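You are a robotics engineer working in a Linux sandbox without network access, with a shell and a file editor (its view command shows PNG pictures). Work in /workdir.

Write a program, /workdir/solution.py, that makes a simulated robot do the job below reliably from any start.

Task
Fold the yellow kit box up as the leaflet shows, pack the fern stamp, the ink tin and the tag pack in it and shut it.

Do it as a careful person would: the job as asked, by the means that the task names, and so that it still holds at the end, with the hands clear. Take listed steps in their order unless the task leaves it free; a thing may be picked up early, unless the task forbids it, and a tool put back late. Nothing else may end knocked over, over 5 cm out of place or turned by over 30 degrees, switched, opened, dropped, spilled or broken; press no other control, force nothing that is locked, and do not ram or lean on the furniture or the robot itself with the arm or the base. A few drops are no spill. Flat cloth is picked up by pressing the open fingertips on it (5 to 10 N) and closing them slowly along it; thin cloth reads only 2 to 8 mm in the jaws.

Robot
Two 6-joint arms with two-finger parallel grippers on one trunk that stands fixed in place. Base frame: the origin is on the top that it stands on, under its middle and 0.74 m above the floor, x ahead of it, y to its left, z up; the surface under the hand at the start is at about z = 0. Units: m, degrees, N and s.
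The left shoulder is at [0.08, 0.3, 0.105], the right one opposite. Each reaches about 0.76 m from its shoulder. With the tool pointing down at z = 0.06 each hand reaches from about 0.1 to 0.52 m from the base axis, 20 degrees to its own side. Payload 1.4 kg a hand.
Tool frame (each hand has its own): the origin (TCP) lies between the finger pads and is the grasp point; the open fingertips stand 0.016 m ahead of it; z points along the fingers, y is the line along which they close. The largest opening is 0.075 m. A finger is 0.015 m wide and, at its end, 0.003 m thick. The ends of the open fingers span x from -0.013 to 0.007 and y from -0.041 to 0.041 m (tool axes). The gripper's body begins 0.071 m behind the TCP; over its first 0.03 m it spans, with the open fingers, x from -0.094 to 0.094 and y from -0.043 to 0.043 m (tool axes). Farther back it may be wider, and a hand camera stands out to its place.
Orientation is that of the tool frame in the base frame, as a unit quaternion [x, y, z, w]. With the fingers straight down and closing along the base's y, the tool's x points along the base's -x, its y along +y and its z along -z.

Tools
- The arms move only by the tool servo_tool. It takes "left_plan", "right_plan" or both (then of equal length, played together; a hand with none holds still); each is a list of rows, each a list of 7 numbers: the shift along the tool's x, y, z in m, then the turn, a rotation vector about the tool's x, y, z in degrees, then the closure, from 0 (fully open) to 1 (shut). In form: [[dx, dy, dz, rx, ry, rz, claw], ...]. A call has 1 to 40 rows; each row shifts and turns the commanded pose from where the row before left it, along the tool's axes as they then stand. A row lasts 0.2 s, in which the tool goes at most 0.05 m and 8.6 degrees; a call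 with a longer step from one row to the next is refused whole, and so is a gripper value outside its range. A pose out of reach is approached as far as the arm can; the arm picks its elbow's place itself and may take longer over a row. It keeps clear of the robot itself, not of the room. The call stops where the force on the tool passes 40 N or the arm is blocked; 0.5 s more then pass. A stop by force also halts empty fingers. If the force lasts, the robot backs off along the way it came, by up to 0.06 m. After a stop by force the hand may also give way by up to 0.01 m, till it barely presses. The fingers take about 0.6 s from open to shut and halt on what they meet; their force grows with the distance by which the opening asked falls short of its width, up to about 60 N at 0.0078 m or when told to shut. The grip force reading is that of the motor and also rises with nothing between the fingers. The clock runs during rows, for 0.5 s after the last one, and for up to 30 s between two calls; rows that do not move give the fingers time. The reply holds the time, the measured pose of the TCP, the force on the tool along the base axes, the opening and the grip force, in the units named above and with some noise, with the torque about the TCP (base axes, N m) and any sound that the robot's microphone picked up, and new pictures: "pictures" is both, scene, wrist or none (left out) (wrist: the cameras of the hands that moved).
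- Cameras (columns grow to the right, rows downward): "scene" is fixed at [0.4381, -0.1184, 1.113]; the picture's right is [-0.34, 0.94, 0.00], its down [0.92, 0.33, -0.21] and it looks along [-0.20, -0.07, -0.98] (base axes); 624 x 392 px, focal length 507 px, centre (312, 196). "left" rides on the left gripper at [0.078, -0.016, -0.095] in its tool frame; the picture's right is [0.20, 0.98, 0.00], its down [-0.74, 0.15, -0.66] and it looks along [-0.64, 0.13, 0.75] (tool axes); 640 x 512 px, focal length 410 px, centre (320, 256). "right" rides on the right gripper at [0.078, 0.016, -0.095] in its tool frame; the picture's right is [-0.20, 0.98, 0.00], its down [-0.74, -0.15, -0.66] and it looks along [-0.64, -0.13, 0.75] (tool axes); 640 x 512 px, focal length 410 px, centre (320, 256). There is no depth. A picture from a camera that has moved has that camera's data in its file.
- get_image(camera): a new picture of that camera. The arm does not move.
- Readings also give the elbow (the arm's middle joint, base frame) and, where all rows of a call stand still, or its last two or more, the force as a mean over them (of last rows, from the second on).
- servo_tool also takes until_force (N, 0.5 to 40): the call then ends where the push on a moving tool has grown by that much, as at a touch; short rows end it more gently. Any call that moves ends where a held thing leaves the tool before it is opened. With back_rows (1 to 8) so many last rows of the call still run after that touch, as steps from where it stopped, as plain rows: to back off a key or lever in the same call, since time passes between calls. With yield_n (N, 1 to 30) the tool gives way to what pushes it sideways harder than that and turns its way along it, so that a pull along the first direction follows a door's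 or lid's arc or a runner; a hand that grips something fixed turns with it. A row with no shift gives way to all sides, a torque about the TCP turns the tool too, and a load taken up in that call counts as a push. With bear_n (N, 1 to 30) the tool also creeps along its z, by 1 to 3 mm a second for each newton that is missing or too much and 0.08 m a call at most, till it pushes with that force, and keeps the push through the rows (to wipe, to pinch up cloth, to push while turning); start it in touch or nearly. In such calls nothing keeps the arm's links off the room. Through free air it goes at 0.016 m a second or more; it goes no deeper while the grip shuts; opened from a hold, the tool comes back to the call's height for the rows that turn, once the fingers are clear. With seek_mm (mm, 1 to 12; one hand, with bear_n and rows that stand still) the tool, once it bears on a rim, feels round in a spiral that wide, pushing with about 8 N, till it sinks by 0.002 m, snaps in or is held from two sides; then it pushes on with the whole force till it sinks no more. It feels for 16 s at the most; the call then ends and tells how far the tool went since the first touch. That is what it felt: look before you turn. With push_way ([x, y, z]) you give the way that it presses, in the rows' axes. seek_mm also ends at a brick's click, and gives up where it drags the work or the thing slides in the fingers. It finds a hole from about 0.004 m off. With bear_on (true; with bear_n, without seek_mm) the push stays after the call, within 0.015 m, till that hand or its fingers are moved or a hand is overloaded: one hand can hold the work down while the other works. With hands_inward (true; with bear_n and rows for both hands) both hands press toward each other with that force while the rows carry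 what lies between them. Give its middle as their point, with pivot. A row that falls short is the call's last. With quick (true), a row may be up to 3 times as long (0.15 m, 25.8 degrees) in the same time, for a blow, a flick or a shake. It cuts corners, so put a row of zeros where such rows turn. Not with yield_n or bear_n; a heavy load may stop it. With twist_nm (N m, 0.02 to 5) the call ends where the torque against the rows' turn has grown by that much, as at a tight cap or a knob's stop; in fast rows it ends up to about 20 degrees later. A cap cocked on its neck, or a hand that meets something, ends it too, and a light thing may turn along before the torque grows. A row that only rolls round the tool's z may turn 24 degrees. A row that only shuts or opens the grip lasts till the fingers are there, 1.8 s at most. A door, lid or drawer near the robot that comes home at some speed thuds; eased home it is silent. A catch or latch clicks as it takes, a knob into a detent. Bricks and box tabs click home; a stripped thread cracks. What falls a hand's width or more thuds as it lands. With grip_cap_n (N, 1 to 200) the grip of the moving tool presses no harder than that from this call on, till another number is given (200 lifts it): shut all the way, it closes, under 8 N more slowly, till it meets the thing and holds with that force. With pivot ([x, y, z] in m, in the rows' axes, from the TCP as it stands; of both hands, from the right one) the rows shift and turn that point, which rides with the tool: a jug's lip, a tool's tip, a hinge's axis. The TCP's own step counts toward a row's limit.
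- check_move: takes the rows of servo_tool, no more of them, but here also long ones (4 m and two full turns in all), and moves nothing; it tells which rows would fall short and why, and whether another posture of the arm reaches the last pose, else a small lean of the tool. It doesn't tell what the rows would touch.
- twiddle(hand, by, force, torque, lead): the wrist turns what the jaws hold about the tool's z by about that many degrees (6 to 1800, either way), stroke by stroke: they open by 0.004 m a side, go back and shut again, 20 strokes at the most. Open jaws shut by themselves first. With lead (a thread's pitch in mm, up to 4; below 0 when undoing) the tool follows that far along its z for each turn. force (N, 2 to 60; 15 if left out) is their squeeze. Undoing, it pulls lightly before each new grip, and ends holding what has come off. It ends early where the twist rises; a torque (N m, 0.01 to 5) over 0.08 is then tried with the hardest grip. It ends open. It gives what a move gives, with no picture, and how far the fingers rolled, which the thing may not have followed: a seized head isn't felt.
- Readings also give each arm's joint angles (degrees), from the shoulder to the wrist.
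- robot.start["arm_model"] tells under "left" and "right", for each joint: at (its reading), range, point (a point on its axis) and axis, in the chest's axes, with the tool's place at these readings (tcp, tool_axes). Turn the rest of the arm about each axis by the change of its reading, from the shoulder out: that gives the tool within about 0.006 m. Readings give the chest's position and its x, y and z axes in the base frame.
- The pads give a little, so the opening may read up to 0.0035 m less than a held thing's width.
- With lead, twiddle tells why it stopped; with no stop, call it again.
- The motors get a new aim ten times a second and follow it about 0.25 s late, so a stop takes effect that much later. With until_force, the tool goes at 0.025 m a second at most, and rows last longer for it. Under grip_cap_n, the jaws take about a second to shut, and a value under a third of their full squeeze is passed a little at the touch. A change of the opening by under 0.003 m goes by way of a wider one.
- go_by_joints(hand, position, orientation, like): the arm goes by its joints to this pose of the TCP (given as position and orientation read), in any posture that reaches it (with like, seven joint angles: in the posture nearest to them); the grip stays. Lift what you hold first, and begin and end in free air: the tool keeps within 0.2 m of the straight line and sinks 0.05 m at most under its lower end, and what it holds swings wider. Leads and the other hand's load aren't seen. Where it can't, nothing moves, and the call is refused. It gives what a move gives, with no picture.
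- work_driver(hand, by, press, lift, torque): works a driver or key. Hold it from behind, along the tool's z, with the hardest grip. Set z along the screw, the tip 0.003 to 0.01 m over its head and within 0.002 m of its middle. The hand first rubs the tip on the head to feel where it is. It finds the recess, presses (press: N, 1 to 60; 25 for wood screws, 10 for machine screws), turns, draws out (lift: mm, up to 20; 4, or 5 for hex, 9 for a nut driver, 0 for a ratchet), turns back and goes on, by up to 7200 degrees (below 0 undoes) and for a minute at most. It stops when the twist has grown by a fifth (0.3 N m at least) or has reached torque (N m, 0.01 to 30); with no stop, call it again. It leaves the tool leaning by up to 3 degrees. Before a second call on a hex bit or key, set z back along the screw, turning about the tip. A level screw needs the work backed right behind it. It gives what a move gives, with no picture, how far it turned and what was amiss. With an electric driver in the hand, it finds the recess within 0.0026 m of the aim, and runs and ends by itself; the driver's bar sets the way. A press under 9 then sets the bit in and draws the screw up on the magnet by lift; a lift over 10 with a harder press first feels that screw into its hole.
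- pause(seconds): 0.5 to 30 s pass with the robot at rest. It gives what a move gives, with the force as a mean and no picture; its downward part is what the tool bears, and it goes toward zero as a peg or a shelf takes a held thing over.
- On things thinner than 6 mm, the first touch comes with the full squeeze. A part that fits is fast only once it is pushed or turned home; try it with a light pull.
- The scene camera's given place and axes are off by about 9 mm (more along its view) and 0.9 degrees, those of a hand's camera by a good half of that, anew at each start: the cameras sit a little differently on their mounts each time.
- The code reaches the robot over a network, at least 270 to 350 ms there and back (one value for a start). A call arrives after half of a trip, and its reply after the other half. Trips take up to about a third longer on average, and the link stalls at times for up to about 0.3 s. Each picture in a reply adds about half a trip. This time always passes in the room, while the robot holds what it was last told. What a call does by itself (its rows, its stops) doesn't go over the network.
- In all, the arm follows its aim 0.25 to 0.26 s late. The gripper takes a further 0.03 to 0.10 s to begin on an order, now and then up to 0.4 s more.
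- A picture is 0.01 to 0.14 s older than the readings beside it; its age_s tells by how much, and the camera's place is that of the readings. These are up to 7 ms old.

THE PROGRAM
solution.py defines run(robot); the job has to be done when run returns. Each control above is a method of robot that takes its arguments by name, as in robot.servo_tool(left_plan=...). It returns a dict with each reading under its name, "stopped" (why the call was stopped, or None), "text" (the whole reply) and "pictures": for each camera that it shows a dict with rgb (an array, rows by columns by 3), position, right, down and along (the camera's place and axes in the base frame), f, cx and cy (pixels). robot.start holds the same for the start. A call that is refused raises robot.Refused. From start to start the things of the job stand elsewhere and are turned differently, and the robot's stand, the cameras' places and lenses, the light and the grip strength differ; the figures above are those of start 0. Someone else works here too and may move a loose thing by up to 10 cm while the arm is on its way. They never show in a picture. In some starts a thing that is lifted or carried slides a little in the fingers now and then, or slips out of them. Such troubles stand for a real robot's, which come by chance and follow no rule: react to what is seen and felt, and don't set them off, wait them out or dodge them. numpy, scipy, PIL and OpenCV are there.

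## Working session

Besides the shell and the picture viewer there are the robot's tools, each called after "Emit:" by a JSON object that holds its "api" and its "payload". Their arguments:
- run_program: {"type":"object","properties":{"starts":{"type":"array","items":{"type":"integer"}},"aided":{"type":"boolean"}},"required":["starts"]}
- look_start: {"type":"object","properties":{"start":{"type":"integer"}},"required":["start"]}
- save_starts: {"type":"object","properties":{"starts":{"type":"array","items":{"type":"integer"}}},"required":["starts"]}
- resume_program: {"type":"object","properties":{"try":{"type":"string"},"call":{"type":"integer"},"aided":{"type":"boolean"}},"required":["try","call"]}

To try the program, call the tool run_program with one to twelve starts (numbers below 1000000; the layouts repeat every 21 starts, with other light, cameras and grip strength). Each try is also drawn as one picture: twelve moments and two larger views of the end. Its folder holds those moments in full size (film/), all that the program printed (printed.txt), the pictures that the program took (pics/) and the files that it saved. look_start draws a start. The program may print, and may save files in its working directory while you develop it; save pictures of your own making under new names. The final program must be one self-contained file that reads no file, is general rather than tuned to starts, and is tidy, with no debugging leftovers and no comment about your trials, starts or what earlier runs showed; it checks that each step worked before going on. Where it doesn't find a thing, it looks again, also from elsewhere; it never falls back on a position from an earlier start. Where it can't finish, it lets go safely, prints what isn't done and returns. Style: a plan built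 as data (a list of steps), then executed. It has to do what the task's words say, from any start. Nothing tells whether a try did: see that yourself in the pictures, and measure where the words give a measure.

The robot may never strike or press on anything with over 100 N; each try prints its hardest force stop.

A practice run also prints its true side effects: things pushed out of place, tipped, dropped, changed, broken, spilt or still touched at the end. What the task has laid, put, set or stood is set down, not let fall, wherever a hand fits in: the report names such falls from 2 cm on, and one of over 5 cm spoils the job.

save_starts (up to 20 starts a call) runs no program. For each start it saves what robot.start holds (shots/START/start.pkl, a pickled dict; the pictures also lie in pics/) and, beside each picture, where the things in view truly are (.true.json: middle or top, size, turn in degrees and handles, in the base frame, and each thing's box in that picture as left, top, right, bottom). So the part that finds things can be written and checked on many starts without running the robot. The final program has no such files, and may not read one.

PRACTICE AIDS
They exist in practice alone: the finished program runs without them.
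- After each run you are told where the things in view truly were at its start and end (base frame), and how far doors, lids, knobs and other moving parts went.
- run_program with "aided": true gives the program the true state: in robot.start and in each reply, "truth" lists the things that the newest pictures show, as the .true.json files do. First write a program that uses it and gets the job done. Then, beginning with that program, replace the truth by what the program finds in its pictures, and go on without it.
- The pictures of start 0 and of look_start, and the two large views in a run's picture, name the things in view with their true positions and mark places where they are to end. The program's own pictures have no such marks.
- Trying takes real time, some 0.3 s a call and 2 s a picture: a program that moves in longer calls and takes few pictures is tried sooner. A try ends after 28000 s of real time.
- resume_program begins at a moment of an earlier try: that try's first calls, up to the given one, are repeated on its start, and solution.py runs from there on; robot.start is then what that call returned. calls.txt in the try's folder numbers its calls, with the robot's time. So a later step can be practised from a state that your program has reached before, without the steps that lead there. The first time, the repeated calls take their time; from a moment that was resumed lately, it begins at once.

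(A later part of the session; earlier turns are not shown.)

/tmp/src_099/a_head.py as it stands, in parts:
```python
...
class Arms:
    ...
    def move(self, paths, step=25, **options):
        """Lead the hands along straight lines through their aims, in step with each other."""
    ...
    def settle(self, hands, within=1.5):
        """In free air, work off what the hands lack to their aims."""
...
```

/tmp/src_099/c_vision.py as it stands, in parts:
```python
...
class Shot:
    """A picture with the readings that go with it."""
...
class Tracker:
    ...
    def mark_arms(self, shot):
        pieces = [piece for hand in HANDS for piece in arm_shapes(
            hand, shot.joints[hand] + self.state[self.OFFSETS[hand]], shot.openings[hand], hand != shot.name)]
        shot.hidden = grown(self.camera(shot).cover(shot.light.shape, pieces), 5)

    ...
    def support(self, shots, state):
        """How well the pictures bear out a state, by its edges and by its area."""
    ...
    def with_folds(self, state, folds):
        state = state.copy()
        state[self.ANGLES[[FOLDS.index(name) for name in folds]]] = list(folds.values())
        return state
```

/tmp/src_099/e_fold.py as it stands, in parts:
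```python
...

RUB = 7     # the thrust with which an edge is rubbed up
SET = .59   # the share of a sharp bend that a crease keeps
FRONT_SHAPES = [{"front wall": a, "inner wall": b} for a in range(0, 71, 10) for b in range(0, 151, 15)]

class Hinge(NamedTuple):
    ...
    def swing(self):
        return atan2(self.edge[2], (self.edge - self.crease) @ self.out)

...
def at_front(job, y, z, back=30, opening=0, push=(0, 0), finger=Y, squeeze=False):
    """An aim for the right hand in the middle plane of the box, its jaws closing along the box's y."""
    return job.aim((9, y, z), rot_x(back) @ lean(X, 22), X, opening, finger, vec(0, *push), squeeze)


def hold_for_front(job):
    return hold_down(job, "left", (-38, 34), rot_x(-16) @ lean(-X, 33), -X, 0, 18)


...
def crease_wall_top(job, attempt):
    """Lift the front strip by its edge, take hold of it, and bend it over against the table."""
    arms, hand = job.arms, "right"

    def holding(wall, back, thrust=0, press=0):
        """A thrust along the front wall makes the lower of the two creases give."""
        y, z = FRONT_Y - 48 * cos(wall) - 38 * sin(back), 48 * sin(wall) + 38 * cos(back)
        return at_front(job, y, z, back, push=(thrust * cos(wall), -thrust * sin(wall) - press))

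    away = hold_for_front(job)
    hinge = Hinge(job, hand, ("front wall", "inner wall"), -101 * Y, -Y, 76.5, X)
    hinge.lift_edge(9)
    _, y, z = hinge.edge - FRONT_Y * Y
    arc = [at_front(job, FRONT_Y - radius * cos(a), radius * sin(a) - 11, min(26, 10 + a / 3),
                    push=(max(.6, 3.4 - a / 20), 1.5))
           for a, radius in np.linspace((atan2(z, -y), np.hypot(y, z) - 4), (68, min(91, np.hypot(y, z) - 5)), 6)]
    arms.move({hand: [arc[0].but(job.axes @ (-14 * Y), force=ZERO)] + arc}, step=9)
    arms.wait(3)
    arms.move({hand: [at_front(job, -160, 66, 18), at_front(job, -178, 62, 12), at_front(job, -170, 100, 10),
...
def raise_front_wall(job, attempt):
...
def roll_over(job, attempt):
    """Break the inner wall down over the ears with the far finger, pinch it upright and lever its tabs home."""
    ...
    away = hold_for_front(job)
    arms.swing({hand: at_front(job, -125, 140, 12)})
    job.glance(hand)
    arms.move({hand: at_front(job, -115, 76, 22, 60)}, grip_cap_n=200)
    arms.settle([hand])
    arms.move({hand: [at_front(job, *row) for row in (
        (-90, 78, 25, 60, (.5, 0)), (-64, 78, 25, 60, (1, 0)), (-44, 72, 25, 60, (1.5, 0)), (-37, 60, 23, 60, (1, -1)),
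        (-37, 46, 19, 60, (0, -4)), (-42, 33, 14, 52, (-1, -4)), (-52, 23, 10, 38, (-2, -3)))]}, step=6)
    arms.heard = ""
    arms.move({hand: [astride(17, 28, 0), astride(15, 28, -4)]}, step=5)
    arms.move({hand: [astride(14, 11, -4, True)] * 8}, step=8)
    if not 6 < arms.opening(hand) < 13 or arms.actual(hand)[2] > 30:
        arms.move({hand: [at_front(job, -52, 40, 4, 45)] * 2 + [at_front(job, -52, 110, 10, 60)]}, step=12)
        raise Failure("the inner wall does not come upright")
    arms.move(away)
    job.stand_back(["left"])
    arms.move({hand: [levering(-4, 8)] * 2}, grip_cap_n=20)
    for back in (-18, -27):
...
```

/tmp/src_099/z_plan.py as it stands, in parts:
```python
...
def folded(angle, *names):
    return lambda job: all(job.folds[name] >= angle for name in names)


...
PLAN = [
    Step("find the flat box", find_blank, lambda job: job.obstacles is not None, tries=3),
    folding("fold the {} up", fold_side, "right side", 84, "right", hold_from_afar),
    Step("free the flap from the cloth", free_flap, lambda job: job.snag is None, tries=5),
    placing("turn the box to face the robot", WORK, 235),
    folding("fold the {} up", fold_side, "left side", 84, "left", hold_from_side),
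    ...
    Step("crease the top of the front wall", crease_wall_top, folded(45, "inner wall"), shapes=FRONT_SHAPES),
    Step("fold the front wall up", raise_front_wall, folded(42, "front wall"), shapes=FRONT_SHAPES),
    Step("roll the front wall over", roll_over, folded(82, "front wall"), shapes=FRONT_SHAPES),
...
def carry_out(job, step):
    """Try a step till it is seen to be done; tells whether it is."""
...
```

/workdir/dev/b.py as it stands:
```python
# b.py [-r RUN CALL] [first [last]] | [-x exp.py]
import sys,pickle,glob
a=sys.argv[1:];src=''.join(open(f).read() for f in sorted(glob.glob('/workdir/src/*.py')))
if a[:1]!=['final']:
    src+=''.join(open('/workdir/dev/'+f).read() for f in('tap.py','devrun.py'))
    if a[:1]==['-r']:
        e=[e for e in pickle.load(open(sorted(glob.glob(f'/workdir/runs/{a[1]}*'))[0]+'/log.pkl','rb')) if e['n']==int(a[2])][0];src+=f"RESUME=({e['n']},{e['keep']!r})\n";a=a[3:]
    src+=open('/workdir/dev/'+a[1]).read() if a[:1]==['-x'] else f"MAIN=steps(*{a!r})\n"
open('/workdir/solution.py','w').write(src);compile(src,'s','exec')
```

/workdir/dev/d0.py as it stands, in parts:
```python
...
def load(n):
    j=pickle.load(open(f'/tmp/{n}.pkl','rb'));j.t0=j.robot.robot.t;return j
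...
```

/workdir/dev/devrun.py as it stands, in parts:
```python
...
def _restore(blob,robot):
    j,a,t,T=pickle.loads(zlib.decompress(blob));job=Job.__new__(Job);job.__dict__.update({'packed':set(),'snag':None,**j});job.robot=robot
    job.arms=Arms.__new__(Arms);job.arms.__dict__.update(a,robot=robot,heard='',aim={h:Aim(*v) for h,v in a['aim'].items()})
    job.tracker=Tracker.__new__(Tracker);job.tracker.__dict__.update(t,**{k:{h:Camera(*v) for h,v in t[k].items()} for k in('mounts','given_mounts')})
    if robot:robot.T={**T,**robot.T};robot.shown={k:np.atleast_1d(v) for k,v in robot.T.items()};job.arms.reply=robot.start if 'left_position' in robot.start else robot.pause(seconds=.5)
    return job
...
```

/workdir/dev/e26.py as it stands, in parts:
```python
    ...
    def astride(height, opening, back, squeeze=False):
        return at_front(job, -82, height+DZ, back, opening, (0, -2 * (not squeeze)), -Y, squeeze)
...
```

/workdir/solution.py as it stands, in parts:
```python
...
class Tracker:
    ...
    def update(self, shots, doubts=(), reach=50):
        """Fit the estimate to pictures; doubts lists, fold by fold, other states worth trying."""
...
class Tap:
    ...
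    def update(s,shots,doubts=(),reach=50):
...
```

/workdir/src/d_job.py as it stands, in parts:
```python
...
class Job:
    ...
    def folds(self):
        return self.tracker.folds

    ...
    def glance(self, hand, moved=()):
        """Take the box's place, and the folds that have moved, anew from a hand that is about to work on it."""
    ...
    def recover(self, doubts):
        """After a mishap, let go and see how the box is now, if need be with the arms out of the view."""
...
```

Emit:
{"api": "resume_program", "payload": {"try": "099_start60", "call": 257, "aided": true}}

```text
start 60: the program ran to its end; ended at 588 s after 10 calls; force stops 0; side effects: kit box is still touched; kit box front is still touched; kit box inner is still touched; picture: runs/106_start60/film.png
truly, at the start (base frame, m): yellow kit box middle [0.235, -0.193, 0.002], turned 1.0 degrees; fern stamp middle [0.339, -0.434, 0.015], turned 91.0 degrees; yellow kit box inside top [0.235, -0.191, 0.003], turned 1.0 degrees; ink tin middle [0.251, -0.435, 0.015], turned 91.0 degrees; tag pack middle [0.163, -0.436, 0.015], turned 91.0 degrees; orange t-shirt middle [0.274, -0.597, 0.031], its own corners (two of the hem, then the upper outer ends) [[0.243, -0.572, 0.001], [0.243, -0.592, 0.003], [0.291, -0.685, 0.001], [0.211, -0.532, 0.006]], the middle of its top edge [0.387, -0.559, 0.004], 21% lying open; baren knob middle [0.155, -0.78, 0.017], turned -90.0 degrees; folded teal t-shirt middle [0.025, -0.625, 0.031], turned 91.0 degrees; yellow t-shirt middle [0.25, 0.234, 0.032], its own corners (two of the hem, then the upper outer ends) [[0.282, 0.212, 0.001], [0.282, 0.232, 0.003], [0.234, 0.324, 0.001], [0.314, 0.172, 0.006]], the middle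 of its top edge [0.139, 0.2, 0.004], 21% lying open; goods board middle [0.251, -0.435, 0.003], turned 91.0 degrees; baren cover middle [0.125, -0.885, 0.011], turned 90.0 degrees; yellow kit box lid flap middle [0.231, 0.094, 0.002], turned to 0.0 degrees (shut 90.0, open 0.0); yellow kit box inner wall middle [0.236, -0.348, 0.002], turned to 0.0 degrees (shut 90.0, open 0.0); yellow kit box right lid wing middle [0.333, 0.007, 0.002], turned to 0.0 degrees (shut 90.0, open 0.0); yellow kit box wall top middle [0.236, -0.321, 0.002], turned to -0.0 degrees (shut 90.0, open 0.0); yellow kit box lid middle [0.232, 0.003, 0.002], turned to 0.0 degrees (shut 90.0, open 0.0)
truly, at the end (base frame, m): yellow kit box middle [0.316, -0.066, 0.002], turned -91.0 degrees; fern stamp middle [0.339, -0.434, 0.015], turned 91.0 degrees; yellow kit box inside top [0.317, -0.066, 0.003], turned -91.0 degrees; ink tin middle [0.251, -0.435, 0.015], turned 91.0 degrees; tag pack middle [0.163, -0.436, 0.015], turned 91.0 degrees; yellow kit box inner wall middle [0.245, -0.064, 0.028], turned to 112.2 degrees (shut 90.0, open 0.0); yellow kit box front wall middle [0.239, -0.064, 0.026], turned to 90.1 degrees (shut 90.0, open 0.0); yellow kit box wall top middle [0.242, -0.064, 0.051], turned to 67.8 degrees (shut 90.0, open 0.0); yellow kit box left back ear middle [0.39, -0.008, 0.025], turned to 90.6 degrees (shut 90.0, open 0.0); yellow kit box right front ear middle [0.241, -0.121, 0.025], turned to 89.7 degrees (shut 90.0, open 0.0); yellow kit box left side middle [0.317, 0.02, 0.026], turned to 90.7 degrees (shut 90.0, open 0.0); yellow kit box back wall middle [0.416, -0.068, 0.002], turned to 0.1 degrees (shut 90.0, open 0.0); yellow kit box right side middle [0.314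, -0.152, 0.026], turned to 91.5 degrees (shut 90.0, open 0.0); yellow kit box lid middle [0.512, -0.07, 0.0], turned to -1.4 degrees (shut 90.0, open 0.0); yellow kit box left lid wing middle [0.517, 0.03, 0.0], turned to -0.0 degrees (shut 90.0, open 0.0); yellow kit box right lid wing middle [0.513, -0.17, 0.0], turned to -0.0 degrees (shut 90.0, open 0.0)
truly, parts that move: yellow kit box lid flap turns from 90 (shut) to 0 (open) degrees: 0 at the start, 0 to 0 on the way, 0 at the end; yellow kit box inner wall turns from 90 (shut) to 0 (open) degrees: 0 at the start, 0 to 112.2 on the way, 112.2 at the end; yellow kit box right lid wing turns from 90 (shut) to 0 (open) degrees: 0 at the start, 0 to 0 on the way, -0 at the end; yellow kit box wall top turns from 90 (shut) to 0 (open) degrees: -0 at the start, -0 to 88.1 on the way, 67.8 at the end; yellow kit box lid turns from 90 (shut) to 0 (open) degrees: 0 at the start, -1.5 to 0 on the way, -1.4 at the end; yellow kit box left back ear turns from 90 (shut) to 0 (open) degrees: 90.7 at the start, 90.6 to 90.7 on the way, 90.6 at the end; yellow kit box left side turns from 90 (shut) to 0 (open) degrees: 81.8 at the start, 81.8 to 92 on the way, 90.7 at the end; yellow kit box back wall turns from 90 (shut) to 0 (open) degrees: 0.2 at the start, 0.1 to 0.2 on the way, 0.1 at the end
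```

```bash
cd /workdir && tail -3 runs/106_start60/out.txt && python3 - <<'EOF'
p='/workdir/src/e_fold.py';s=open(p).read()
old=s[s.index("    away = hold_for_front(job)\n    arms.swing({hand: at_front(job, -125, 140, 12)})"):s.index('    arms.heard = ""\n    arms.move({hand: [astride(17')]
new='''    if job.folds["front wall"] < RAISED:
        raise_front_wall(job, attempt)
    away = hold_for_front(job)
    arms.swing({hand: at_front(job, -130, 140, 12)})
    job.glance(hand)
    arms.move({hand: at_front(job, -120, 76, 22, 60)}, grip_cap_n=200)
    arms.settle([hand])
    farther = (0, -4, 3, -7)[attempt]
    arms.move({hand: [at_front(job, y + farther, *rest) for y, *rest in (
        (-93, 78, 25, 60, (.5, 0)), (-67, 78, 25, 60, (1, 0)), (-51, 71, 25, 55, (1.5, 0)), (-45, 60, 23, 55, (1, -1)),
        (-45, 46, 19, 55, (0, -5)), (-48, 33, 14, 49, (-1, -7)), (-56, 23, 10, 37, (-2, -4)))]}, step=6)
'''
s=s.replace(old,new).replace("FRONT_SHAPES = [","RAISED = 42     # from this slope on the front wall can be rolled over\nFRONT_SHAPES = [",1)
s=s.replace("RUB = 7     #","RUB = 7         #").replace("SET = .59   #","SET = .59       #")
open(p,'w').write(s)
p='/workdir/src/z_plan.py';s=open(p).read();assert 'folded(42, "front wall")' in s
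open(p,'w').write(s.replace('folded(42, "front wall")','folded(RAISED, "front wall")'))
EOF
diff -r /tmp/src_099 src | head -50
cat > dev/x28.py <<'EOF'
WIDE=[(-115,76,22,60,0,0),(-90, 78, 25, 60, .5, 0), (-64, 78, 25, 60, 1, 0), (-36, 72, 25, 70, 1.5, 0), (-28, 60, 23, 70, 1, -1),(-28, 46, 19, 70, 0, -4), (-36, 33, 14, 58, -1, -4), (-52, 23, 10, 38, -2, -3)]
ROWS,DY,DZ=WIDE,0,0
_M=MAIN
def MAIN(job):
    _M(job);job.robot.quiet=False
    job.recover([FRONT_SHAPES])
    step=[s for s in PLAN if 'roll' in s.name][0]
    print(carry_out(job,step._replace(action=lambda job,attempt:roll_over(job,attempt+1),tries=1)))
EOF
cat dev/k60.py dev/x27.py dev/x28.py > dev/e26.py && python3 dev/b.py -x e26.py
```

```text
far [-38.  44.] F [-1. 13.] w41 FW=79 WT=78 IW=38 LS=92 RS=92 LFE=98 RFE=96
far [-67.  21.] F [ 4. -0.] w8 FW=90 WT=68 IW=112 LS=91 RS=92 LFE=90 RFE=90
== @267 end t=587.4
diff -r /tmp/src_099/e_fold.py src/e_fold.py
4,5c4,6
< RUB = 7     # the thrust with which an edge is rubbed up
< SET = .59   # the share of a sharp bend that a crease keeps
---
> RUB = 7         # the thrust with which an edge is rubbed up
> SET = .59       # the share of a sharp bend that a crease keeps
> RAISED = 42     # from this slope on the front wall can be rolled over
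266a268,269
>     if job.folds["front wall"] < RAISED:
>         raise_front_wall(job, attempt)
268c271
<     arms.swing({hand: at_front(job, -125, 140, 12)})
---
>     arms.swing({hand: at_front(job, -130, 140, 12)})
270c273
<     arms.move({hand: at_front(job, -115, 76, 22, 60)}, grip_cap_n=200)
---
>     arms.move({hand: at_front(job, -120, 76, 22, 60)}, grip_cap_n=200)
272,274c275,278
<     arms.move({hand: [at_front(job, *row) for row in (
<         (-90, 78, 25, 60, (.5, 0)), (-64, 78, 25, 60, (1, 0)), (-44, 72, 25, 60, (1.5, 0)), (-37, 60, 23, 60, (1, -1)),
<         (-37, 46, 19, 60, (0, -4)), (-42, 33, 14, 52, (-1, -4)), (-52, 23, 10, 38, (-2, -3)))]}, step=6)
---
>     farther = (0, -4, 3, -7)[attempt]
>     arms.move({hand: [at_front(job, y + farther, *rest) for y, *rest in (
>         (-93, 78, 25, 60, (.5, 0)), (-67, 78, 25, 60, (1, 0)), (-51, 71, 25, 55, (1.5, 0)), (-45, 60, 23, 55, (1, -1)),
>         (-45, 46, 19, 55, (0, -5)), (-48, 33, 14, 49, (-1, -7)), (-56, 23, 10, 37, (-2, -4)))]}, step=6)
diff -r /tmp/src_099/z_plan.py src/z_plan.py
45c45
<     Step("fold the front wall up", raise_front_wall, folded(42, "front wall"), shapes=FRONT_SHAPES),
---
>     Step("fold the front wall up", raise_front_wall, folded(RAISED, "front wall"), shapes=FRONT_SHAPES),
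```

```bash
cd /workdir && sed -i 's/at_front(job, -130, 140, 12)/at_front(job, -125, 140, 12)/; s/at_front(job, -120, 76, 22, 60)/at_front(job, -115, 76, 22, 60)/' src/e_fold.py && diff -r /tmp/src_099 src | grep -c '^[<>]' && python3 dev/b.py -x e26.py
```

```text
16
```

Emit:
{"api": "resume_program", "payload": {"try": "099_start60", "call": 257, "aided": true}}

```text
start 60: the program ran to its end; ended at 674 s after 55 calls; force stops 0; side effects: none; picture: runs/107_start60/film.png
truly, at the start (base frame, m): yellow kit box middle [0.235, -0.193, 0.002], turned 1.0 degrees; fern stamp middle [0.339, -0.434, 0.015], turned 91.0 degrees; yellow kit box inside top [0.235, -0.191, 0.003], turned 1.0 degrees; ink tin middle [0.251, -0.435, 0.015], turned 91.0 degrees; tag pack middle [0.163, -0.436, 0.015], turned 91.0 degrees; orange t-shirt middle [0.274, -0.597, 0.031], its own corners (two of the hem, then the upper outer ends) [[0.243, -0.572, 0.001], [0.243, -0.592, 0.003], [0.291, -0.685, 0.001], [0.211, -0.532, 0.006]], the middle of its top edge [0.387, -0.559, 0.004], 21% lying open; baren knob middle [0.155, -0.78, 0.017], turned -90.0 degrees; folded teal t-shirt middle [0.025, -0.625, 0.031], turned 91.0 degrees; yellow t-shirt middle [0.25, 0.234, 0.032], its own corners (two of the hem, then the upper outer ends) [[0.282, 0.212, 0.001], [0.282, 0.232, 0.003], [0.234, 0.324, 0.001], [0.314, 0.172, 0.006]], the middle of its top edge [0.139, 0.2, 0.004], 21% lying open; goods board middle [0.251, -0.435, 0.003], turned 91.0 degrees; baren cover middle [0.125, -0.885, 0.011], turned 90.0 degrees; yellow kit box lid flap middle [0.231, 0.094, 0.002], turned to 0.0 degrees (shut 90.0, open 0.0); yellow kit box inner wall middle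 [0.236, -0.348, 0.002], turned to 0.0 degrees (shut 90.0, open 0.0); yellow kit box right lid wing middle [0.333, 0.007, 0.002], turned to 0.0 degrees (shut 90.0, open 0.0); yellow kit box wall top middle [0.236, -0.321, 0.002], turned to -0.0 degrees (shut 90.0, open 0.0); yellow kit box lid middle [0.232, 0.003, 0.002], turned to 0.0 degrees (shut 90.0, open 0.0)
truly, at the end (base frame, m): yellow kit box middle [0.314, -0.067, 0.002], turned -92.0 degrees; fern stamp middle [0.339, -0.434, 0.015], turned 91.0 degrees; yellow kit box inside top [0.315, -0.067, 0.003], turned -92.0 degrees; ink tin middle [0.251, -0.435, 0.015], turned 91.0 degrees; tag pack middle [0.163, -0.436, 0.015], turned 91.0 degrees; yellow t-shirt middle [0.25, 0.234, 0.032], its own corners (two of the hem, then the upper outer ends) [[0.282, 0.212, 0.001], [0.282, 0.232, 0.003], [0.234, 0.324, 0.001], [0.314, 0.172, 0.006]], the middle of its top edge [0.139, 0.2, 0.004], 21% lying open; yellow kit box right side middle [0.311, -0.153, 0.026], turned to 91.5 degrees (shut 90.0, open 0.0); yellow kit box wall top middle [0.24, -0.065, 0.05], turned to 90.5 degrees (shut 90.0, open 0.0); yellow kit box left side middle [0.316, 0.019, 0.026], turned to 89.2 degrees (shut 90.0, open 0.0); yellow kit box front wall middle [0.237, -0.065, 0.026], turned to 89.4 degrees (shut 90.0, open 0.0); yellow kit box inner wall middle [0.244, -0.065, 0.026], turned to 88.7 degrees (shut 90.0, open 0.0); yellow kit box left front ear middle [0.242, -0.007, 0.026], turned to 89.6 degrees (shut 90.0, open 0.0); yellow kit box right back ear middle [0.384, -0.128, 0.025], turned to 90.7 degrees (shut 90.0, open 0.0); yellow kit box left back ear middle [0.388, -0.01, 0.026], turned to 90.6 degrees (shut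 90.0, open 0.0); goods board middle [0.251, -0.435, 0.003], turned 91.0 degrees; yellow kit box back wall middle [0.414, -0.071, 0.002], turned to -0.5 degrees (shut 90.0, open 0.0)
truly, parts that move: yellow kit box lid flap turns from 90 (shut) to 0 (open) degrees: 0 at the start, 0 to 0 on the way, 0 at the end; yellow kit box inner wall turns from 90 (shut) to 0 (open) degrees: 0 at the start, -4.7 to 108.7 on the way, 88.7 at the end; yellow kit box right lid wing turns from 90 (shut) to 0 (open) degrees: 0 at the start, 0 to 0 on the way, 0 at the end; yellow kit box wall top turns from 90 (shut) to 0 (open) degrees: -0 at the start, -0 to 90.5 on the way, 90.5 at the end; yellow kit box lid turns from 90 (shut) to 0 (open) degrees: 0 at the start, -1.5 to 0 on the way, -1.5 at the end; yellow kit box left back ear turns from 90 (shut) to 0 (open) degrees: 90.7 at the start, 90.6 to 90.7 on the way, 90.6 at the end; yellow kit box left side turns from 90 (shut) to 0 (open) degrees: 81.8 at the start, 81.8 to 91.9 on the way, 89.2 at the end; yellow kit box back wall turns from 90 (shut) to 0 (open) degrees: 0.2 at the start, -0.5 to 0.2 on the way, -0.5 at the end
```

```bash
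cd /workdir && cut -c1-170 runs/107_start60/out.txt | head -40; python3 dev/b.py final && md5sum solution.py && cp solution.py /tmp/solution_108.py && rm -rf /tmp/src_108 && cp -r src /tmp/src_108 && diff /tmp/solution_099.py solution.py
```

```text
far [-73.  12.] F [-1. -0.] w38 FW=42 WT=46 IW=-2 LS=82 RS=82 LFE=92 RFE=87
far [-98.  16.] F [-1.  1.] w34 FW=57 WT=38 IW=-4 LS=82 RS=82 LFE=92 RFE=85
far [-51. 114.] F [ 0. -1.] w60 FW=50 WT=49 IW=-1 LS=82 RS=82 LFE=92 RFE=85
   @279 see3 0.75 10.3,1.7,0.1 IW~153(48) RFE~90(85)
== @279 roll the front wall over [1m]
   @281 see1 0.72 9.8,0.3,0.5 IW~154(48) RFE~90(85)
   @288 see1 0.54 10.0,4.7,-0.1 IW~154(48) RFE~90(85)
#293 roll_over t635 rF-4,-5,16 w41  FW=74 IW=44 LFE=99 LS=92 RFE=96 RS=91 WT=73  
#294 roll_over t638 rF-1,1,1 w27  FW=89 IW=66 LFE=90 LS=89 RFE=90 WT=87  
#295 roll_over t641 rF-1,-1,1 w9  IW=108 WT=72  
#296 roll_over t644 lF0,0,-1 w0  box=314,-65,2,-91,0  
#299 roll_over t650 rF-2,1,4 w13  box=324,-66,2,-92,0 IW=101 WT=80   heard: click, click
#300 roll_over t654 rF2,1,0 w31  box=314,-67,2,-92,0 IW=99  
   @302 see1 0.94 12.3,1.8,0.6
#305 seat_tabs t662 rF0,2,28 w39  BW=0 IW=89 WT=90  
   @312 see3 0.92 10.9,1.3,0.7 FW~90 IW~180 LS~90 RS~91
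True
== @312 end t=672.0
6d85d047f676c8ef8bf057ad25a31f32  solution.py
1279,1280c1279,1281
< RUB = 7     # the thrust with which an edge is rubbed up
< SET = .59   # the share of a sharp bend that a crease keeps
---
> RUB = 7         # the thrust with which an edge is rubbed up
> SET = .59       # the share of a sharp bend that a crease keeps
> RAISED = 42     # from this slope on the front wall can be rolled over
1541a1543,1544
>     if job.folds["front wall"] < RAISED:
>         raise_front_wall(job, attempt)
1547,1549c1550,1553
<     arms.move({hand: [at_front(job, *row) for row in (
<         (-90, 78, 25, 60, (.5, 0)), (-64, 78, 25, 60, (1, 0)), (-44, 72, 25, 60, (1.5, 0)), (-37, 60, 23, 60, (1, -1)),
<         (-37, 46, 19, 60, (0, -4)), (-42, 33, 14, 52, (-1, -4)), (-52, 23, 10, 38, (-2, -3)))]}, step=6)
---
>     farther = (0, -4, 3, -7)[attempt]
>     arms.move({hand: [at_front(job, y + farther, *rest) for y, *rest in (
>         (-93, 78, 25, 60, (.5, 0)), (-67, 78, 25, 60, (1, 0)), (-51, 71, 25, 55, (1.5, 0)), (-45, 60, 23, 55, (1, -1)),
>         (-45, 46, 19, 55, (0, -5)), (-48, 33, 14, 49, (-1, -7)), (-56, 23, 10, 37, (-2, -4)))]}, step=6)
2015c2019
<     Step("fold the front wall up", raise_front_wall, folded(42, "front wall"), shapes=FRONT_SHAPES),
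---
>     Step("fold the front wall up", raise_front_wall, folded(RAISED, "front wall"), shapes=FRONT_SHAPES),
```

```bash
cd /workdir && sed -n '/def update/,$p' src/c_vision.py | head -75; grep -n "def choose\|def _choose\|def score\|def _score\|def merit\|def agreement" -A22 src/c_vision.py | head -60
```

```text
    def update(self, shots, doubts=(), reach=50):
        """Fit the estimate to pictures; doubts lists, fold by fold, other states worth trying."""
        for shot in shots:
            self.mark_arms(shot)
        for indices in self.OFFSETS.values():
            self.cov[indices, indices] += (.03 * self.OFFSET_SPREAD) ** 2
        fit, state, cov = self.fit(shots, reach)
        better = {}
        for options in doubts:
            states = [state] + [self.with_folds(state, option) for option in options]
            choice = np.argmax([self.support(shots, s) - 4 * (s is not state) for s in states])
            if choice:
                state = states[choice]
                better.update(options[choice - 1])
        if better:
            self.expect_folds(better, 4)
            fit, state, cov = self.fit(shots, reach)
        if fit.share > .5:
            self.state, self.cov = state, cov
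        return fit.share

    def with_folds(self, state, folds):
        state = state.copy()
        state[self.ANGLES[[FOLDS.index(name) for name in folds]]] = list(folds.values())
        return state
```

```bash
cd /workdir && grep -n "def support" -A14 src/c_vision.py; cat > /tmp/q1.py <<'EOF'
import glob,pickle
exec(''.join(open(f).read() for f in sorted(glob.glob('/workdir/src/*.py')))+open('/workdir/dev/tap.py').read()+open('/workdir/dev/devrun.py').read())
d='/workdir/runs/107_start60/';log=pickle.load(open(d+'log.pkl','rb'));f=[f for f in pickle.load(open(d+'fits.pkl','rb')) if f['n']==279][0]
job=_restore(f['keep'],None);L={e['n']:e for e in log};r=L[276]['r']
shots=[Shot(n,L[277+i]['r']['pictures'][n],r) for i,n in enumerate(('scene','left','right'))]
T=job.tracker
for s in shots:T.mark_arms(s)
fit,state,cov=T.fit(shots,50);print(fit.share,state[:3])
for a in(40,50,60):print(a,[round(T.support(shots,T.with_folds(state,{'front wall':a,'inner wall':b}))) for b in range(0,151,15)])
print([round(T.support(shots,T.with_folds(state,{'front wall':50,'inner wall':b}))) for b in range(40,60,2)])
EOF
python3 /tmp/q1.py
```

```text
375:    def support(self, shots, state):
376-        """How well the pictures bear out a state, by its edges and by its area."""
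377-        total = 0
378-        for shot in shots:
379-            camera, folds = self.box_view(shot, state)
380-            edges = box_edges(shot, camera, folds)
381-            belief, places = card_steps(shot, edges, 6)
382-            found = np.minimum(1, 1.5 * (belief * np.exp(-.5 * (places / 2.2) ** 2)).max(1, initial=0))
383-            total += edges.weights @ (found - .3 * (edges.kinds != SHADE))
384-            area = camera.cover(shot.light.shape, panel_corners(folds)) > shot.hidden
385-            total += (shot.yellow[area] - .5).sum() / 60
386-        return total
387-
388-    def update(self, shots, doubts=(), reach=50):
389-        """Fit the estimate to pictures; doubts lists, fold by fold, other states worth trying."""
0.7547682154669471 [322.55394509 -64.47138113 -90.74839203]
40 [851, 904, 971, 955, 964, 980, 973, 972, 969, 974, 977]
50 [953, 1034, 1074, 1071, 1083, 1077, 1076, 1072, 1078, 1082, 1086]
60 [1000, 960, 975, 943, 950, 958, 954, 960, 965, 969, 974]
[1094, 1080, 1074, 1079, 1115, 1112, 1080, 1075, 1080, 1082]
```

```bash
cd /workdir && sed -i 's/for a in range(0, 71, 10) for b in range(0, 151, 15)\]/for a in range(0, 71, 10) for b in range(0, 151, 5)]/' src/e_fold.py && cat >> /tmp/q1.py <<'EOF'
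t=time.process_time();print(T.update(shots,[FRONT_SHAPES]),{k:round(v) for k,v in T.folds.items() if 'wall' in k},time.process_time()-t)
EOF
python3 /tmp/q1.py | tail -1; python3 dev/b.py final && md5sum solution.py && cp solution.py /tmp/solution_108.py && rm -rf /tmp/src_108 && cp -r src /tmp/src_108 && grep -nE 'truth|open\(|pickle|imwrite|\.save' solution.py; grep -c 'print(' solution.py; python3 -c "import solution; print(len(solution.PLAN))"
```

```text
0.8177144517024387 {'front wall': 50, 'inner wall': 49, 'back wall': -1} 11.272874763
b0bdc914f39d27fa2e4741abdea323af  solution.py
3
24
```

Emit:
{"api": "run_program", "payload": {"starts": [68,71,65,66,67,69,70,72,73,74,75,81]}}

```text
start 68: the program ran to its end; ended at 405 s after 176 calls; force stops 0; side effects: tee yellow was pushed out of place; picture: runs/108_start68/film.png
truly, at the start (base frame, m): yellow kit box middle [0.26, 0.002, 0.002], turned -26.0 degrees; fern stamp middle [0.439, -0.33, 0.015], turned 85.0 degrees; yellow kit box inside top [0.261, 0.003, 0.003], turned -26.0 degrees; ink tin middle [0.351, -0.322, 0.015], turned 85.0 degrees; tag pack middle [0.263, -0.314, 0.015], turned 85.0 degrees; yellow kit box lid flap middle [0.388, 0.259, 0.006], turned to -0.0 degrees (shut 90.0, open 0.0); goods board middle [0.351, -0.322, 0.003], turned 85.0 degrees; yellow t-shirt middle [0.3, 0.334, 0.033], its own corners (two of the hem, then the upper outer ends) [[0.333, 0.312, 0.001], [0.332, 0.332, 0.003], [0.284, 0.424, 0.001], [0.362, 0.268, 0.008]], the middle of its top edge [0.189, 0.3, 0.004], 20% lying open; yellow kit box lid middle [0.347, 0.177, 0.004], turned to 0.6 degrees (shut 90.0, open 0.0); yellow kit box left lid wing middle [0.259, 0.225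, 0.004], turned to -0.0 degrees (shut 90.0, open 0.0); yellow kit box right lid wing middle [0.439, 0.136, 0.004], turned to -0.0 degrees (shut 90.0, open 0.0); yellow kit box right front ear middle [0.314, -0.139, 0.002], turned to 0.0 degrees (shut 90.0, open 0.0); orange t-shirt middle [0.325, -0.494, 0.032], its own corners (two of the hem, then the upper outer ends) [[0.293, -0.472, 0.001], [0.293, -0.492, 0.003], [0.341, -0.584, 0.001], [0.261, -0.432, 0.006]], the middle of its top edge [0.436, -0.46, 0.004], 21% lying open; yellow kit box back wall middle [0.305, 0.092, 0.002], turned to 0.7 degrees (shut 90.0, open 0.0); yellow kit box left back ear middle [0.206, 0.14, 0.002], turned to -0.0 degrees (shut 90.0, open 0.0); yellow kit box right back ear middle [0.404, 0.042, 0.002], turned to 0.0 degrees (shut 90.0, open 0.0)
truly, at the end (base frame, m): yellow kit box middle [0.247, -0.046, 0.002], turned -32.0 degrees; fern stamp middle [0.439, -0.33, 0.015], turned 85.0 degrees; yellow kit box inside top [0.247, -0.045, 0.004], turned -32.0 degrees; ink tin middle [0.351, -0.322, 0.015], turned 85.0 degrees; tag pack middle [0.263, -0.314, 0.015], turned 85.0 degrees; yellow t-shirt middle [0.373, 0.301, 0.03], its own corners (two of the hem, then the upper outer ends) [[0.424, 0.371, 0.002], [0.4, 0.375, 0.002], [0.423, 0.308, 0.007], [0.377, 0.195, 0.001]], the middle of its top edge [0.347, 0.256, 0.019], 18% lying open; baren knob middle [0.205, -0.68, 0.017], turned -90.0 degrees; folded teal t-shirt middle [0.075, -0.525, 0.031], turned 91.0 degrees; folded teal t-shirt middle [0.065, -0.529, 0.01], turned 89.0 degrees; orange t-shirt middle [0.325, -0.494, 0.032], its own corners (two of the hem, then the upper outer ends) [[0.293, -0.472, 0.001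], [0.293, -0.492, 0.003], [0.341, -0.584, 0.001], [0.261, -0.432, 0.006]], the middle of its top edge [0.436, -0.46, 0.004], 21% lying open; yellow kit box lid flap middle [0.399, 0.197, 0.01], turned to 0.4 degrees (shut 90.0, open 0.0); yellow kit box left lid wing middle [0.267, 0.176, 0.006], turned to -0.0 degrees (shut 90.0, open 0.0); baren cover middle [0.175, -0.785, 0.011], turned 90.0 degrees; yellow kit box lid middle [0.351, 0.12, 0.006], turned to 0.9 degrees (shut 90.0, open 0.0); yellow kit box left back ear middle [0.206, 0.097, 0.003], turned to 0.1 degrees (shut 90.0, open 0.0); yellow kit box right lid wing middle [0.437, 0.069, 0.007], turned to 1.3 degrees (shut 90.0, open 0.0)
truly, parts that move: yellow kit box lid flap turns from 90 (shut) to 0 (open) degrees: -0 at the start, -5 to 0.4 on the way, 0.4 at the end; yellow kit box lid turns from 90 (shut) to 0 (open) degrees: 0.6 at the start, -2.7 to 2.1 on the way, 0.9 at the end; yellow kit box left lid wing turns from 90 (shut) to 0 (open) degrees: -0 at the start, -0 to -0 on the way, -0 at the end; yellow kit box right lid wing turns from 90 (shut) to 0 (open) degrees: -0 at the start, -0 to 1.4 on the way, 1.3 at the end; yellow kit box right front ear turns from 90 (shut) to 0 (open) degrees: 0 at the start, -72.2 to 0 on the way, -37.5 at the end; yellow kit box back wall turns from 90 (shut) to 0 (open) degrees: 0.7 at the start, -3.8 to 2.2 on the way, 0.7 at the end; yellow kit box left back ear turns from 90 (shut) to 0 (open) degrees: -0 at the start, -0 to 0.2 on the way, 0.1 at the end; yellow kit box right back ear turns from 90 (shut) to 0 (open) degrees: 0 at the start, -72.2 to 0.1 on the way, -37.6 at the end
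Not done: free the flap from the cloth; turn the box to face the robot; fold the left side up; fold the left front ear in; fold the left back ear in; make room for the right hand; fold the right front ear in; fold the right back ear in; crease the top of the front wall; fold the front wall up; roll the front wall over; draw the lid onto the table; crease the flap; crease the left wing; crease the right wing; make room before the box; fold the back wall up; pack the fern stamp; pack the ink tin; pack the tag pack; tuck the wings in; shut the lid

start 71: the program ran to its end; ended at 432 s after 174 calls; force stops 0; side effects: none; picture: runs/108_start71/film.png
truly, at the start (base frame, m): yellow kit box middle [0.202, -0.104, 0.002], turned -2.0 degrees; fern stamp middle [0.346, -0.433, 0.015], turned 84.0 degrees; yellow kit box inside top [0.202, -0.103, 0.003], turned -2.0 degrees; ink tin middle [0.258, -0.424, 0.015], turned 84.0 degrees; tag pack middle [0.171, -0.414, 0.015], turned 84.0 degrees; orange t-shirt middle [0.269, -0.604, 0.03], its own corners (two of the hem, then the upper outer ends) [[0.243, -0.572, 0.001], [0.243, -0.592, 0.003], [0.29, -0.685, 0.001], [0.211, -0.532, 0.006]], the middle of its top edge [0.383, -0.556, 0.008], 21% lying open; yellow t-shirt middle [0.25, 0.234, 0.033], its own corners (two of the hem, then the upper outer ends) [[0.282, 0.212, 0.001], [0.282, 0.232, 0.003], [0.234, 0.324, 0.001], [0.313, 0.173, 0.007]], the middle of its top edge [0.137, 0.201, 0.008], 20% lying open; folded teal t-shirt middle [0.025, -0.625, 0.031], turned 91.0 degrees; baren knob middle [0.155, -0.78, 0.017], turned -90.0 degrees; goods board middle [0.258, -0.424, 0.003], turned 84.0 degrees; yellow kit box lid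 flap middle [0.209, 0.183, 0.005], turned to -0.0 degrees (shut 90.0, open 0.0); yellow kit box right lid wing middle [0.307, 0.092, 0.004], turned to -0.0 degrees (shut 90.0, open 0.0); baren cover middle [0.125, -0.885, 0.011], turned 90.0 degrees; yellow kit box lid middle [0.207, 0.092, 0.004], turned to 0.6 degrees (shut 90.0, open 0.0); yellow kit box right back ear middle [0.315, -0.007, 0.002], turned to -0.0 degrees (shut 90.0, open 0.0); yellow kit box left lid wing middle [0.107, 0.097, 0.004], turned to -0.0 degrees (shut 90.0, open 0.0)
truly, at the end (base frame, m): yellow kit box middle [0.245, -0.135, 0.002], turned 1.0 degrees; fern stamp middle [0.346, -0.433, 0.015], turned 84.0 degrees; yellow kit box inside top [0.245, -0.134, 0.004], turned 1.0 degrees; ink tin middle [0.258, -0.424, 0.015], turned 84.0 degrees; tag pack middle [0.171, -0.414, 0.015], turned 84.0 degrees; orange t-shirt middle [0.269, -0.604, 0.03], its own corners (two of the hem, then the upper outer ends) [[0.243, -0.572, 0.001], [0.243, -0.592, 0.003], [0.29, -0.685, 0.001], [0.211, -0.532, 0.006]], the middle of its top edge [0.383, -0.556, 0.008], 21% lying open; yellow t-shirt middle [0.27, 0.252, 0.026], its own corners (two of the hem, then the upper outer ends) [[0.304, 0.222, 0.002], [0.293, 0.211, 0.002], [0.234, 0.328, 0.001], [0.343, 0.142, 0.001]], the middle of its top edge [0.282, 0.239, 0.007], 23% lying open; folded teal t-shirt middle [0.025, -0.625, 0.031], turned 91.0 degrees; folded teal t-shirt middle [0.015, -0.629, 0.01], turned 89.0 degrees; baren knob middle [0.155, -0.78, 0.017], turned -90.0 degrees; yellow kit box lid flap middle [0.242, 0.152, 0.01], turned to -1.1 degrees (shut 90.0, open 0.0); goods board middle [0.258, -0.424, 0.003], turned 84.0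 degrees; yellow kit box right lid wing middle [0.343, 0.065, 0.007], turned to -0.0 degrees (shut 90.0, open 0.0); yellow kit box lid middle [0.243, 0.061, 0.007], turned to 1.0 degrees (shut 90.0, open 0.0); baren cover middle [0.125, -0.885, 0.011], turned 90.0 degrees; yellow kit box left lid wing middle [0.143, 0.063, 0.007], turned to 0.0 degrees (shut 90.0, open 0.0)
truly, parts that move: yellow kit box lid flap turns from 90 (shut) to 0 (open) degrees: -0 at the start, -9.5 to -0 on the way, -1.1 at the end; yellow kit box right lid wing turns from 90 (shut) to 0 (open) degrees: -0 at the start, -0 to -0 on the way, -0 at the end; yellow kit box lid turns from 90 (shut) to 0 (open) degrees: 0.6 at the start, -4.4 to 1.2 on the way, 1 at the end; yellow kit box right back ear turns from 90 (shut) to 0 (open) degrees: -0 at the start, -29.1 to 0.1 on the way, -12.7 at the end; yellow kit box left lid wing turns from 90 (shut) to 0 (open) degrees: -0 at the start, -0 to -0 on the way, 0 at the end; yellow kit box back wall turns from 90 (shut) to 0 (open) degrees: 0.6 at the start, -7.4 to 1.3 on the way, 1.1 at the end; yellow kit box left side turns from 90 (shut) to 0 (open) degrees: 0 at the start, 0 to 0.4 on the way, 0.4 at the end; yellow kit box left back ear turns from 90 (shut) to 0 (open) degrees: -0 at the start, -0 to 0.2 on the way, 0.2 at the end
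Not done: free the flap from the cloth; turn the box to face the robot; fold the left side up; fold the left front ear in; fold the left back ear in; make room for the right hand; fold the right front ear in; fold the right back ear in; crease the top of the front wall; fold the front wall up; roll the front wall over; draw the lid onto the table; crease the flap; crease the left wing; crease the right wing; make room before the box; fold the back wall up; pack the fern stamp; pack the ink tin; pack the tag pack; tuck the wings in; shut the lid

start 65: the program ran to its end; ended at 1314 s after 632 calls; force stops 0; side effects: none; picture: runs/108_start65/film.png
truly, at the start (base frame, m): yellow kit box middle [0.263, -0.157, 0.002], turned 16.0 degrees; fern stamp middle [0.325, -0.439, 0.015], turned 84.0 degrees; yellow kit box inside top [0.262, -0.155, 0.003], turned 16.0 degrees; ink tin middle [0.237, -0.429, 0.015], turned 84.0 degrees; tag pack middle [0.15, -0.42, 0.015], turned 84.0 degrees; orange t-shirt middle [0.271, -0.602, 0.03], its own corners (two of the hem, then the upper outer ends) [[0.243, -0.572, 0.001], [0.243, -0.592, 0.003], [0.29, -0.685, 0.001], [0.211, -0.532, 0.006]], the middle of its top edge [0.384, -0.557, 0.007], 21% lying open; yellow t-shirt middle [0.25, 0.234, 0.032], its own corners (two of the hem, then the upper outer ends) [[0.282, 0.212, 0.001], [0.282, 0.232, 0.003], [0.234, 0.324, 0.001], [0.314, 0.172, 0.006]], the middle of its top edge [0.139, 0.2, 0.004], 21% lying open; folded teal t-shirt middle [0.025, -0.625, 0.031], turned 91.0 degrees; baren knob middle [0.155, -0.78, 0.017], turned -90.0 degrees; folded teal t-shirt middle [0.015, -0.629, 0.01], turned 89.0 degrees; goods board middle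 [0.237, -0.429, 0.003], turned 84.0 degrees; yellow kit box right lid wing middle [0.303, 0.062, 0.002], turned to 0.0 degrees (shut 90.0, open 0.0); baren cover middle [0.125, -0.885, 0.011], turned 90.0 degrees; yellow kit box lid flap middle [0.182, 0.119, 0.002], turned to 0.0 degrees (shut 90.0, open 0.0); yellow kit box lid middle [0.208, 0.031, 0.002], turned to 0.0 degrees (shut 90.0, open 0.0); yellow kit box right back ear middle [0.341, -0.03, 0.002], turned to -0.0 degrees (shut 90.0, open 0.0)
truly, at the end (base frame, m): yellow kit box middle [0.305, -0.051, 0.002], turned -91.0 degrees; yellow kit box inside top [0.307, -0.051, 0.003], turned -91.0 degrees; yellow t-shirt middle [0.25, 0.234, 0.032], its own corners (two of the hem, then the upper outer ends) [[0.282, 0.212, 0.001], [0.282, 0.232, 0.003], [0.234, 0.324, 0.001], [0.314, 0.172, 0.006]], the middle of its top edge [0.139, 0.2, 0.004], 21% lying open; yellow kit box right side middle [0.304, -0.138, 0.026], turned to 90.5 degrees (shut 90.0, open 0.0); yellow kit box right lid wing middle [0.306, -0.134, 0.028], turned to 87.9 degrees (shut 90.0, open 0.0); yellow kit box wall top middle [0.232, -0.05, 0.05], turned to 89.6 degrees (shut 90.0, open 0.0); yellow kit box left side middle [0.307, 0.035, 0.026], turned to 91.0 degrees (shut 90.0, open 0.0); yellow kit box left lid wing middle [0.31, 0.031, 0.028], turned to 87.9 degrees (shut 90.0, open 0.0); yellow kit box front wall middle [0.229, -0.05, 0.026], turned to 89.4 degrees (shut 90.0, open 0.0); yellow kit box inner wall middle [0.236, -0.05, 0.026], turned to 89.5 degrees (shut 90.0, open 0.0); yellow kit box left front ear middle [0.233, 0.007, 0.025], turned to 89.6 degrees (shut 90.0, open 0.0); yellow kit box lid middle [0.31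, -0.051, 0.046], turned to 92.3 degrees (shut 90.0, open 0.0); yellow kit box back wall middle [0.382, -0.053, 0.026], turned to 90.4 degrees (shut 90.0, open 0.0); goods board middle [0.237, -0.43, 0.003], turned 84.0 degrees; orange t-shirt middle [0.271, -0.602, 0.03], its own corners (two of the hem, then the upper outer ends) [[0.243, -0.572, 0.001], [0.243, -0.592, 0.003], [0.29, -0.685, 0.001], [0.211, -0.532, 0.006]], the middle of its top edge [0.384, -0.557, 0.007], 21% lying open
truly, parts that move: yellow kit box right lid wing turns from 90 (shut) to 0 (open) degrees: 0 at the start, 0 to 101.5 on the way, 87.9 at the end; yellow kit box lid flap turns from 90 (shut) to 0 (open) degrees: 0 at the start, 0 to 159.8 on the way, 93.9 at the end; yellow kit box lid turns from 90 (shut) to 0 (open) degrees: 0 at the start, -1.7 to 92.3 on the way, 92.3 at the end; yellow kit box right back ear turns from 90 (shut) to 0 (open) degrees: -0 at the start, -69.9 to 153.4 on the way, 90 at the end; yellow kit box left front ear turns from 90 (shut) to 0 (open) degrees: -0 at the start, -70 to 152.5 on the way, 89.6 at the end; yellow kit box back wall turns from 90 (shut) to 0 (open) degrees: -0 at the start, -2 to 90.5 on the way, 90.4 at the end; yellow kit box left back ear turns from 90 (shut) to 0 (open) degrees: -0 at the start, -70 to 156.4 on the way, 90.3 at the end; yellow kit box left side turns from 90 (shut) to 0 (open) degrees: -0 at the start, -0 to 158.4 on the way, 91 at the end

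start 66: the program ran to its end; ended at 1221 s after 585 calls; force stops 0; side effects: none; picture: runs/108_start66/film.png
truly, at the start (base frame, m): yellow kit box middle [0.303, -0.188, 0.002], turned -14.0 degrees; fern stamp middle [0.338, -0.431, 0.015], turned 91.0 degrees; yellow kit box inside top [0.304, -0.186, 0.003], turned -14.0 degrees; ink tin middle [0.25, -0.433, 0.015], turned 91.0 degrees; tag pack middle [0.162, -0.435, 0.015], turned 91.0 degrees; orange t-shirt middle [0.273, -0.599, 0.031], its own corners (two of the hem, then the upper outer ends) [[0.243, -0.572, 0.001], [0.243, -0.592, 0.003], [0.291, -0.685, 0.001], [0.211, -0.532, 0.006]], the middle of its top edge [0.386, -0.559, 0.005], 21% lying open; yellow t-shirt middle [0.25, 0.234, 0.032], its own corners (two of the hem, then the upper outer ends) [[0.282, 0.212, 0.001], [0.282, 0.232, 0.003], [0.234, 0.324, 0.001], [0.314, 0.172, 0.006]], the middle of its top edge [0.139, 0.2, 0.004], 21% lying open; baren knob middle [0.155, -0.78, 0.017], turned -90.0 degrees; folded teal t-shirt middle [0.025, -0.625, 0.031], turned 91.0 degrees; yellow kit box lid flap middle [0.373, 0.091, 0.002], turned to 0.0 degrees (shut 90.0, open 0.0); goods board middle [0.25, -0.433, 0.003], turned 91.0 degrees; baren cover middle [0.125, -0.885, 0.011], turned 90.0 degrees; yellow kit box lid middle [0.351, 0.003, 0.002], turned to 0.0 degrees (shut 90.0, open 0.0); yellow kit box left lid wing middle [0.254, 0.03, 0.002], turned to 0.0 degrees (shut 90.0, open 0.0); yellow kit box inner wall middle [0.265, -0.338, 0.002], turned to 0.0 degrees (shut 90.0, open 0.0); yellow kit box right lid wing middle [0.449, -0.019, 0.002], turned to 0.0 degrees (shut 90.0, open 0.0)
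truly, at the end (base frame, m): yellow kit box middle [0.295, -0.056, 0.002], turned -92.0 degrees; yellow kit box inside top [0.296, -0.056, 0.003], turned -92.0 degrees; yellow t-shirt middle [0.25, 0.234, 0.032], its own corners (two of the hem, then the upper outer ends) [[0.282, 0.212, 0.001], [0.282, 0.232, 0.003], [0.234, 0.324, 0.001], [0.314, 0.172, 0.006]], the middle of its top edge [0.139, 0.2, 0.004], 21% lying open; yellow kit box right side middle [0.292, -0.142, 0.026], turned to 90.9 degrees (shut 90.0, open 0.0); yellow kit box right lid wing middle [0.295, -0.139, 0.027], turned to 87.9 degrees (shut 90.0, open 0.0); yellow kit box wall top middle [0.221, -0.053, 0.05], turned to 89.7 degrees (shut 90.0, open 0.0); yellow kit box left side middle [0.298, 0.03, 0.026], turned to 91.0 degrees (shut 90.0, open 0.0); yellow kit box left lid wing middle [0.3, 0.027, 0.027], turned to 87.9 degrees (shut 90.0, open 0.0); yellow kit box left front ear middle [0.223, 0.003, 0.025], turned to 89.6 degrees (shut 90.0, open 0.0); yellow kit box front wall middle [0.218, -0.053, 0.026], turned to 89.4 degrees (shut 90.0, open 0.0); yellow kit box inner wall middle [0.225, -0.054, 0.026], turned to 89.5 degrees (shut 90.0, open 0.0); yellow kit box lid middle [0.299, -0.056, 0.046], turned to 92.6 degrees (shut 90.0, open 0.0); yellow kit box back wall middle [0.371, -0.059, 0.026], turned to 90.4 degrees (shut 90.0, open 0.0); goods board middle [0.25, -0.433, 0.003], turned 91.0 degrees; orange t-shirt middle [0.273, -0.599, 0.031], its own corners (two of the hem, then the upper outer ends) [[0.243, -0.572, 0.001], [0.243, -0.592, 0.003], [0.291, -0.685, 0.001], [0.211, -0.532, 0.006]], the middle of its top edge [0.386, -0.559, 0.005], 21% lying open
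truly, parts that move: yellow kit box lid flap turns from 90 (shut) to 0 (open) degrees: 0 at the start, 0 to 172 on the way, 101.5 at the end; yellow kit box lid turns from 90 (shut) to 0 (open) degrees: 0 at the start, -1.5 to 92.6 on the way, 92.6 at the end; yellow kit box left lid wing turns from 90 (shut) to 0 (open) degrees: 0 at the start, 0 to 100.4 on the way, 87.9 at the end; yellow kit box inner wall turns from 90 (shut) to 0 (open) degrees: 0 at the start, -0.6 to 111.5 on the way, 89.5 at the end; yellow kit box right lid wing turns from 90 (shut) to 0 (open) degrees: 0 at the start, 0 to 104.5 on the way, 87.9 at the end; yellow kit box wall top turns from 90 (shut) to 0 (open) degrees: -0 at the start, -0 to 103.9 on the way, 89.7 at the end; yellow kit box back wall turns from 90 (shut) to 0 (open) degrees: -0 at the start, -1.2 to 90.5 on the way, 90.4 at the end; yellow kit box left side turns from 90 (shut) to 0 (open) degrees: 0 at the start, 0 to 158.3 on the way, 91 at the end

start 67: the program ran to its end; ended at 1413 s after 682 calls; force stops 0; side effects: none; picture: runs/108_start67/film.png
truly, at the start (base frame, m): yellow kit box middle [0.292, -0.131, 0.002], turned 27.0 degrees; fern stamp middle [0.355, -0.437, 0.015], turned 76.0 degrees; yellow kit box inside top [0.291, -0.129, 0.003], turned 27.0 degrees; ink tin middle [0.269, -0.416, 0.015], turned 76.0 degrees; tag pack middle [0.184, -0.394, 0.015], turned 76.0 degrees; orange t-shirt middle [0.275, -0.596, 0.031], its own corners (two of the hem, then the upper outer ends) [[0.243, -0.572, 0.001], [0.243, -0.592, 0.003], [0.291, -0.684, 0.001], [0.211, -0.532, 0.006]], the middle of its top edge [0.388, -0.56, 0.004], 21% lying open; yellow t-shirt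 middle [0.25, 0.234, 0.032], its own corners (two of the hem, then the upper outer ends) [[0.282, 0.212, 0.001], [0.282, 0.232, 0.003], [0.234, 0.324, 0.001], [0.314, 0.172, 0.006]], the middle of its top edge [0.139, 0.2, 0.004], 21% lying open; baren knob middle [0.155, -0.78, 0.017], turned -90.0 degrees; folded teal t-shirt middle [0.025, -0.625, 0.031], turned 91.0 degrees; folded teal t-shirt middle [0.015, -0.629, 0.01], turned 89.0 degrees; yellow kit box right lid wing middle [0.291, 0.092, 0.002], turned to 0.0 degrees (shut 90.0, open 0.0); goods board middle [0.269, -0.416, 0.003], turned 76.0 degrees; baren cover middle [0.125, -0.885, 0.011], turned 90.0 degrees; yellow kit box lid flap middle [0.161, 0.125, 0.002], turned to 0.0 degrees (shut 90.0, open 0.0); yellow kit box right back ear middle [0.345, 0.009, 0.002], turned to 0.0 degrees (shut 90.0, open 0.0); yellow kit box lid middle [0.203, 0.044, 0.002], turned to 0.0 degrees (shut 90.0, open 0.0)
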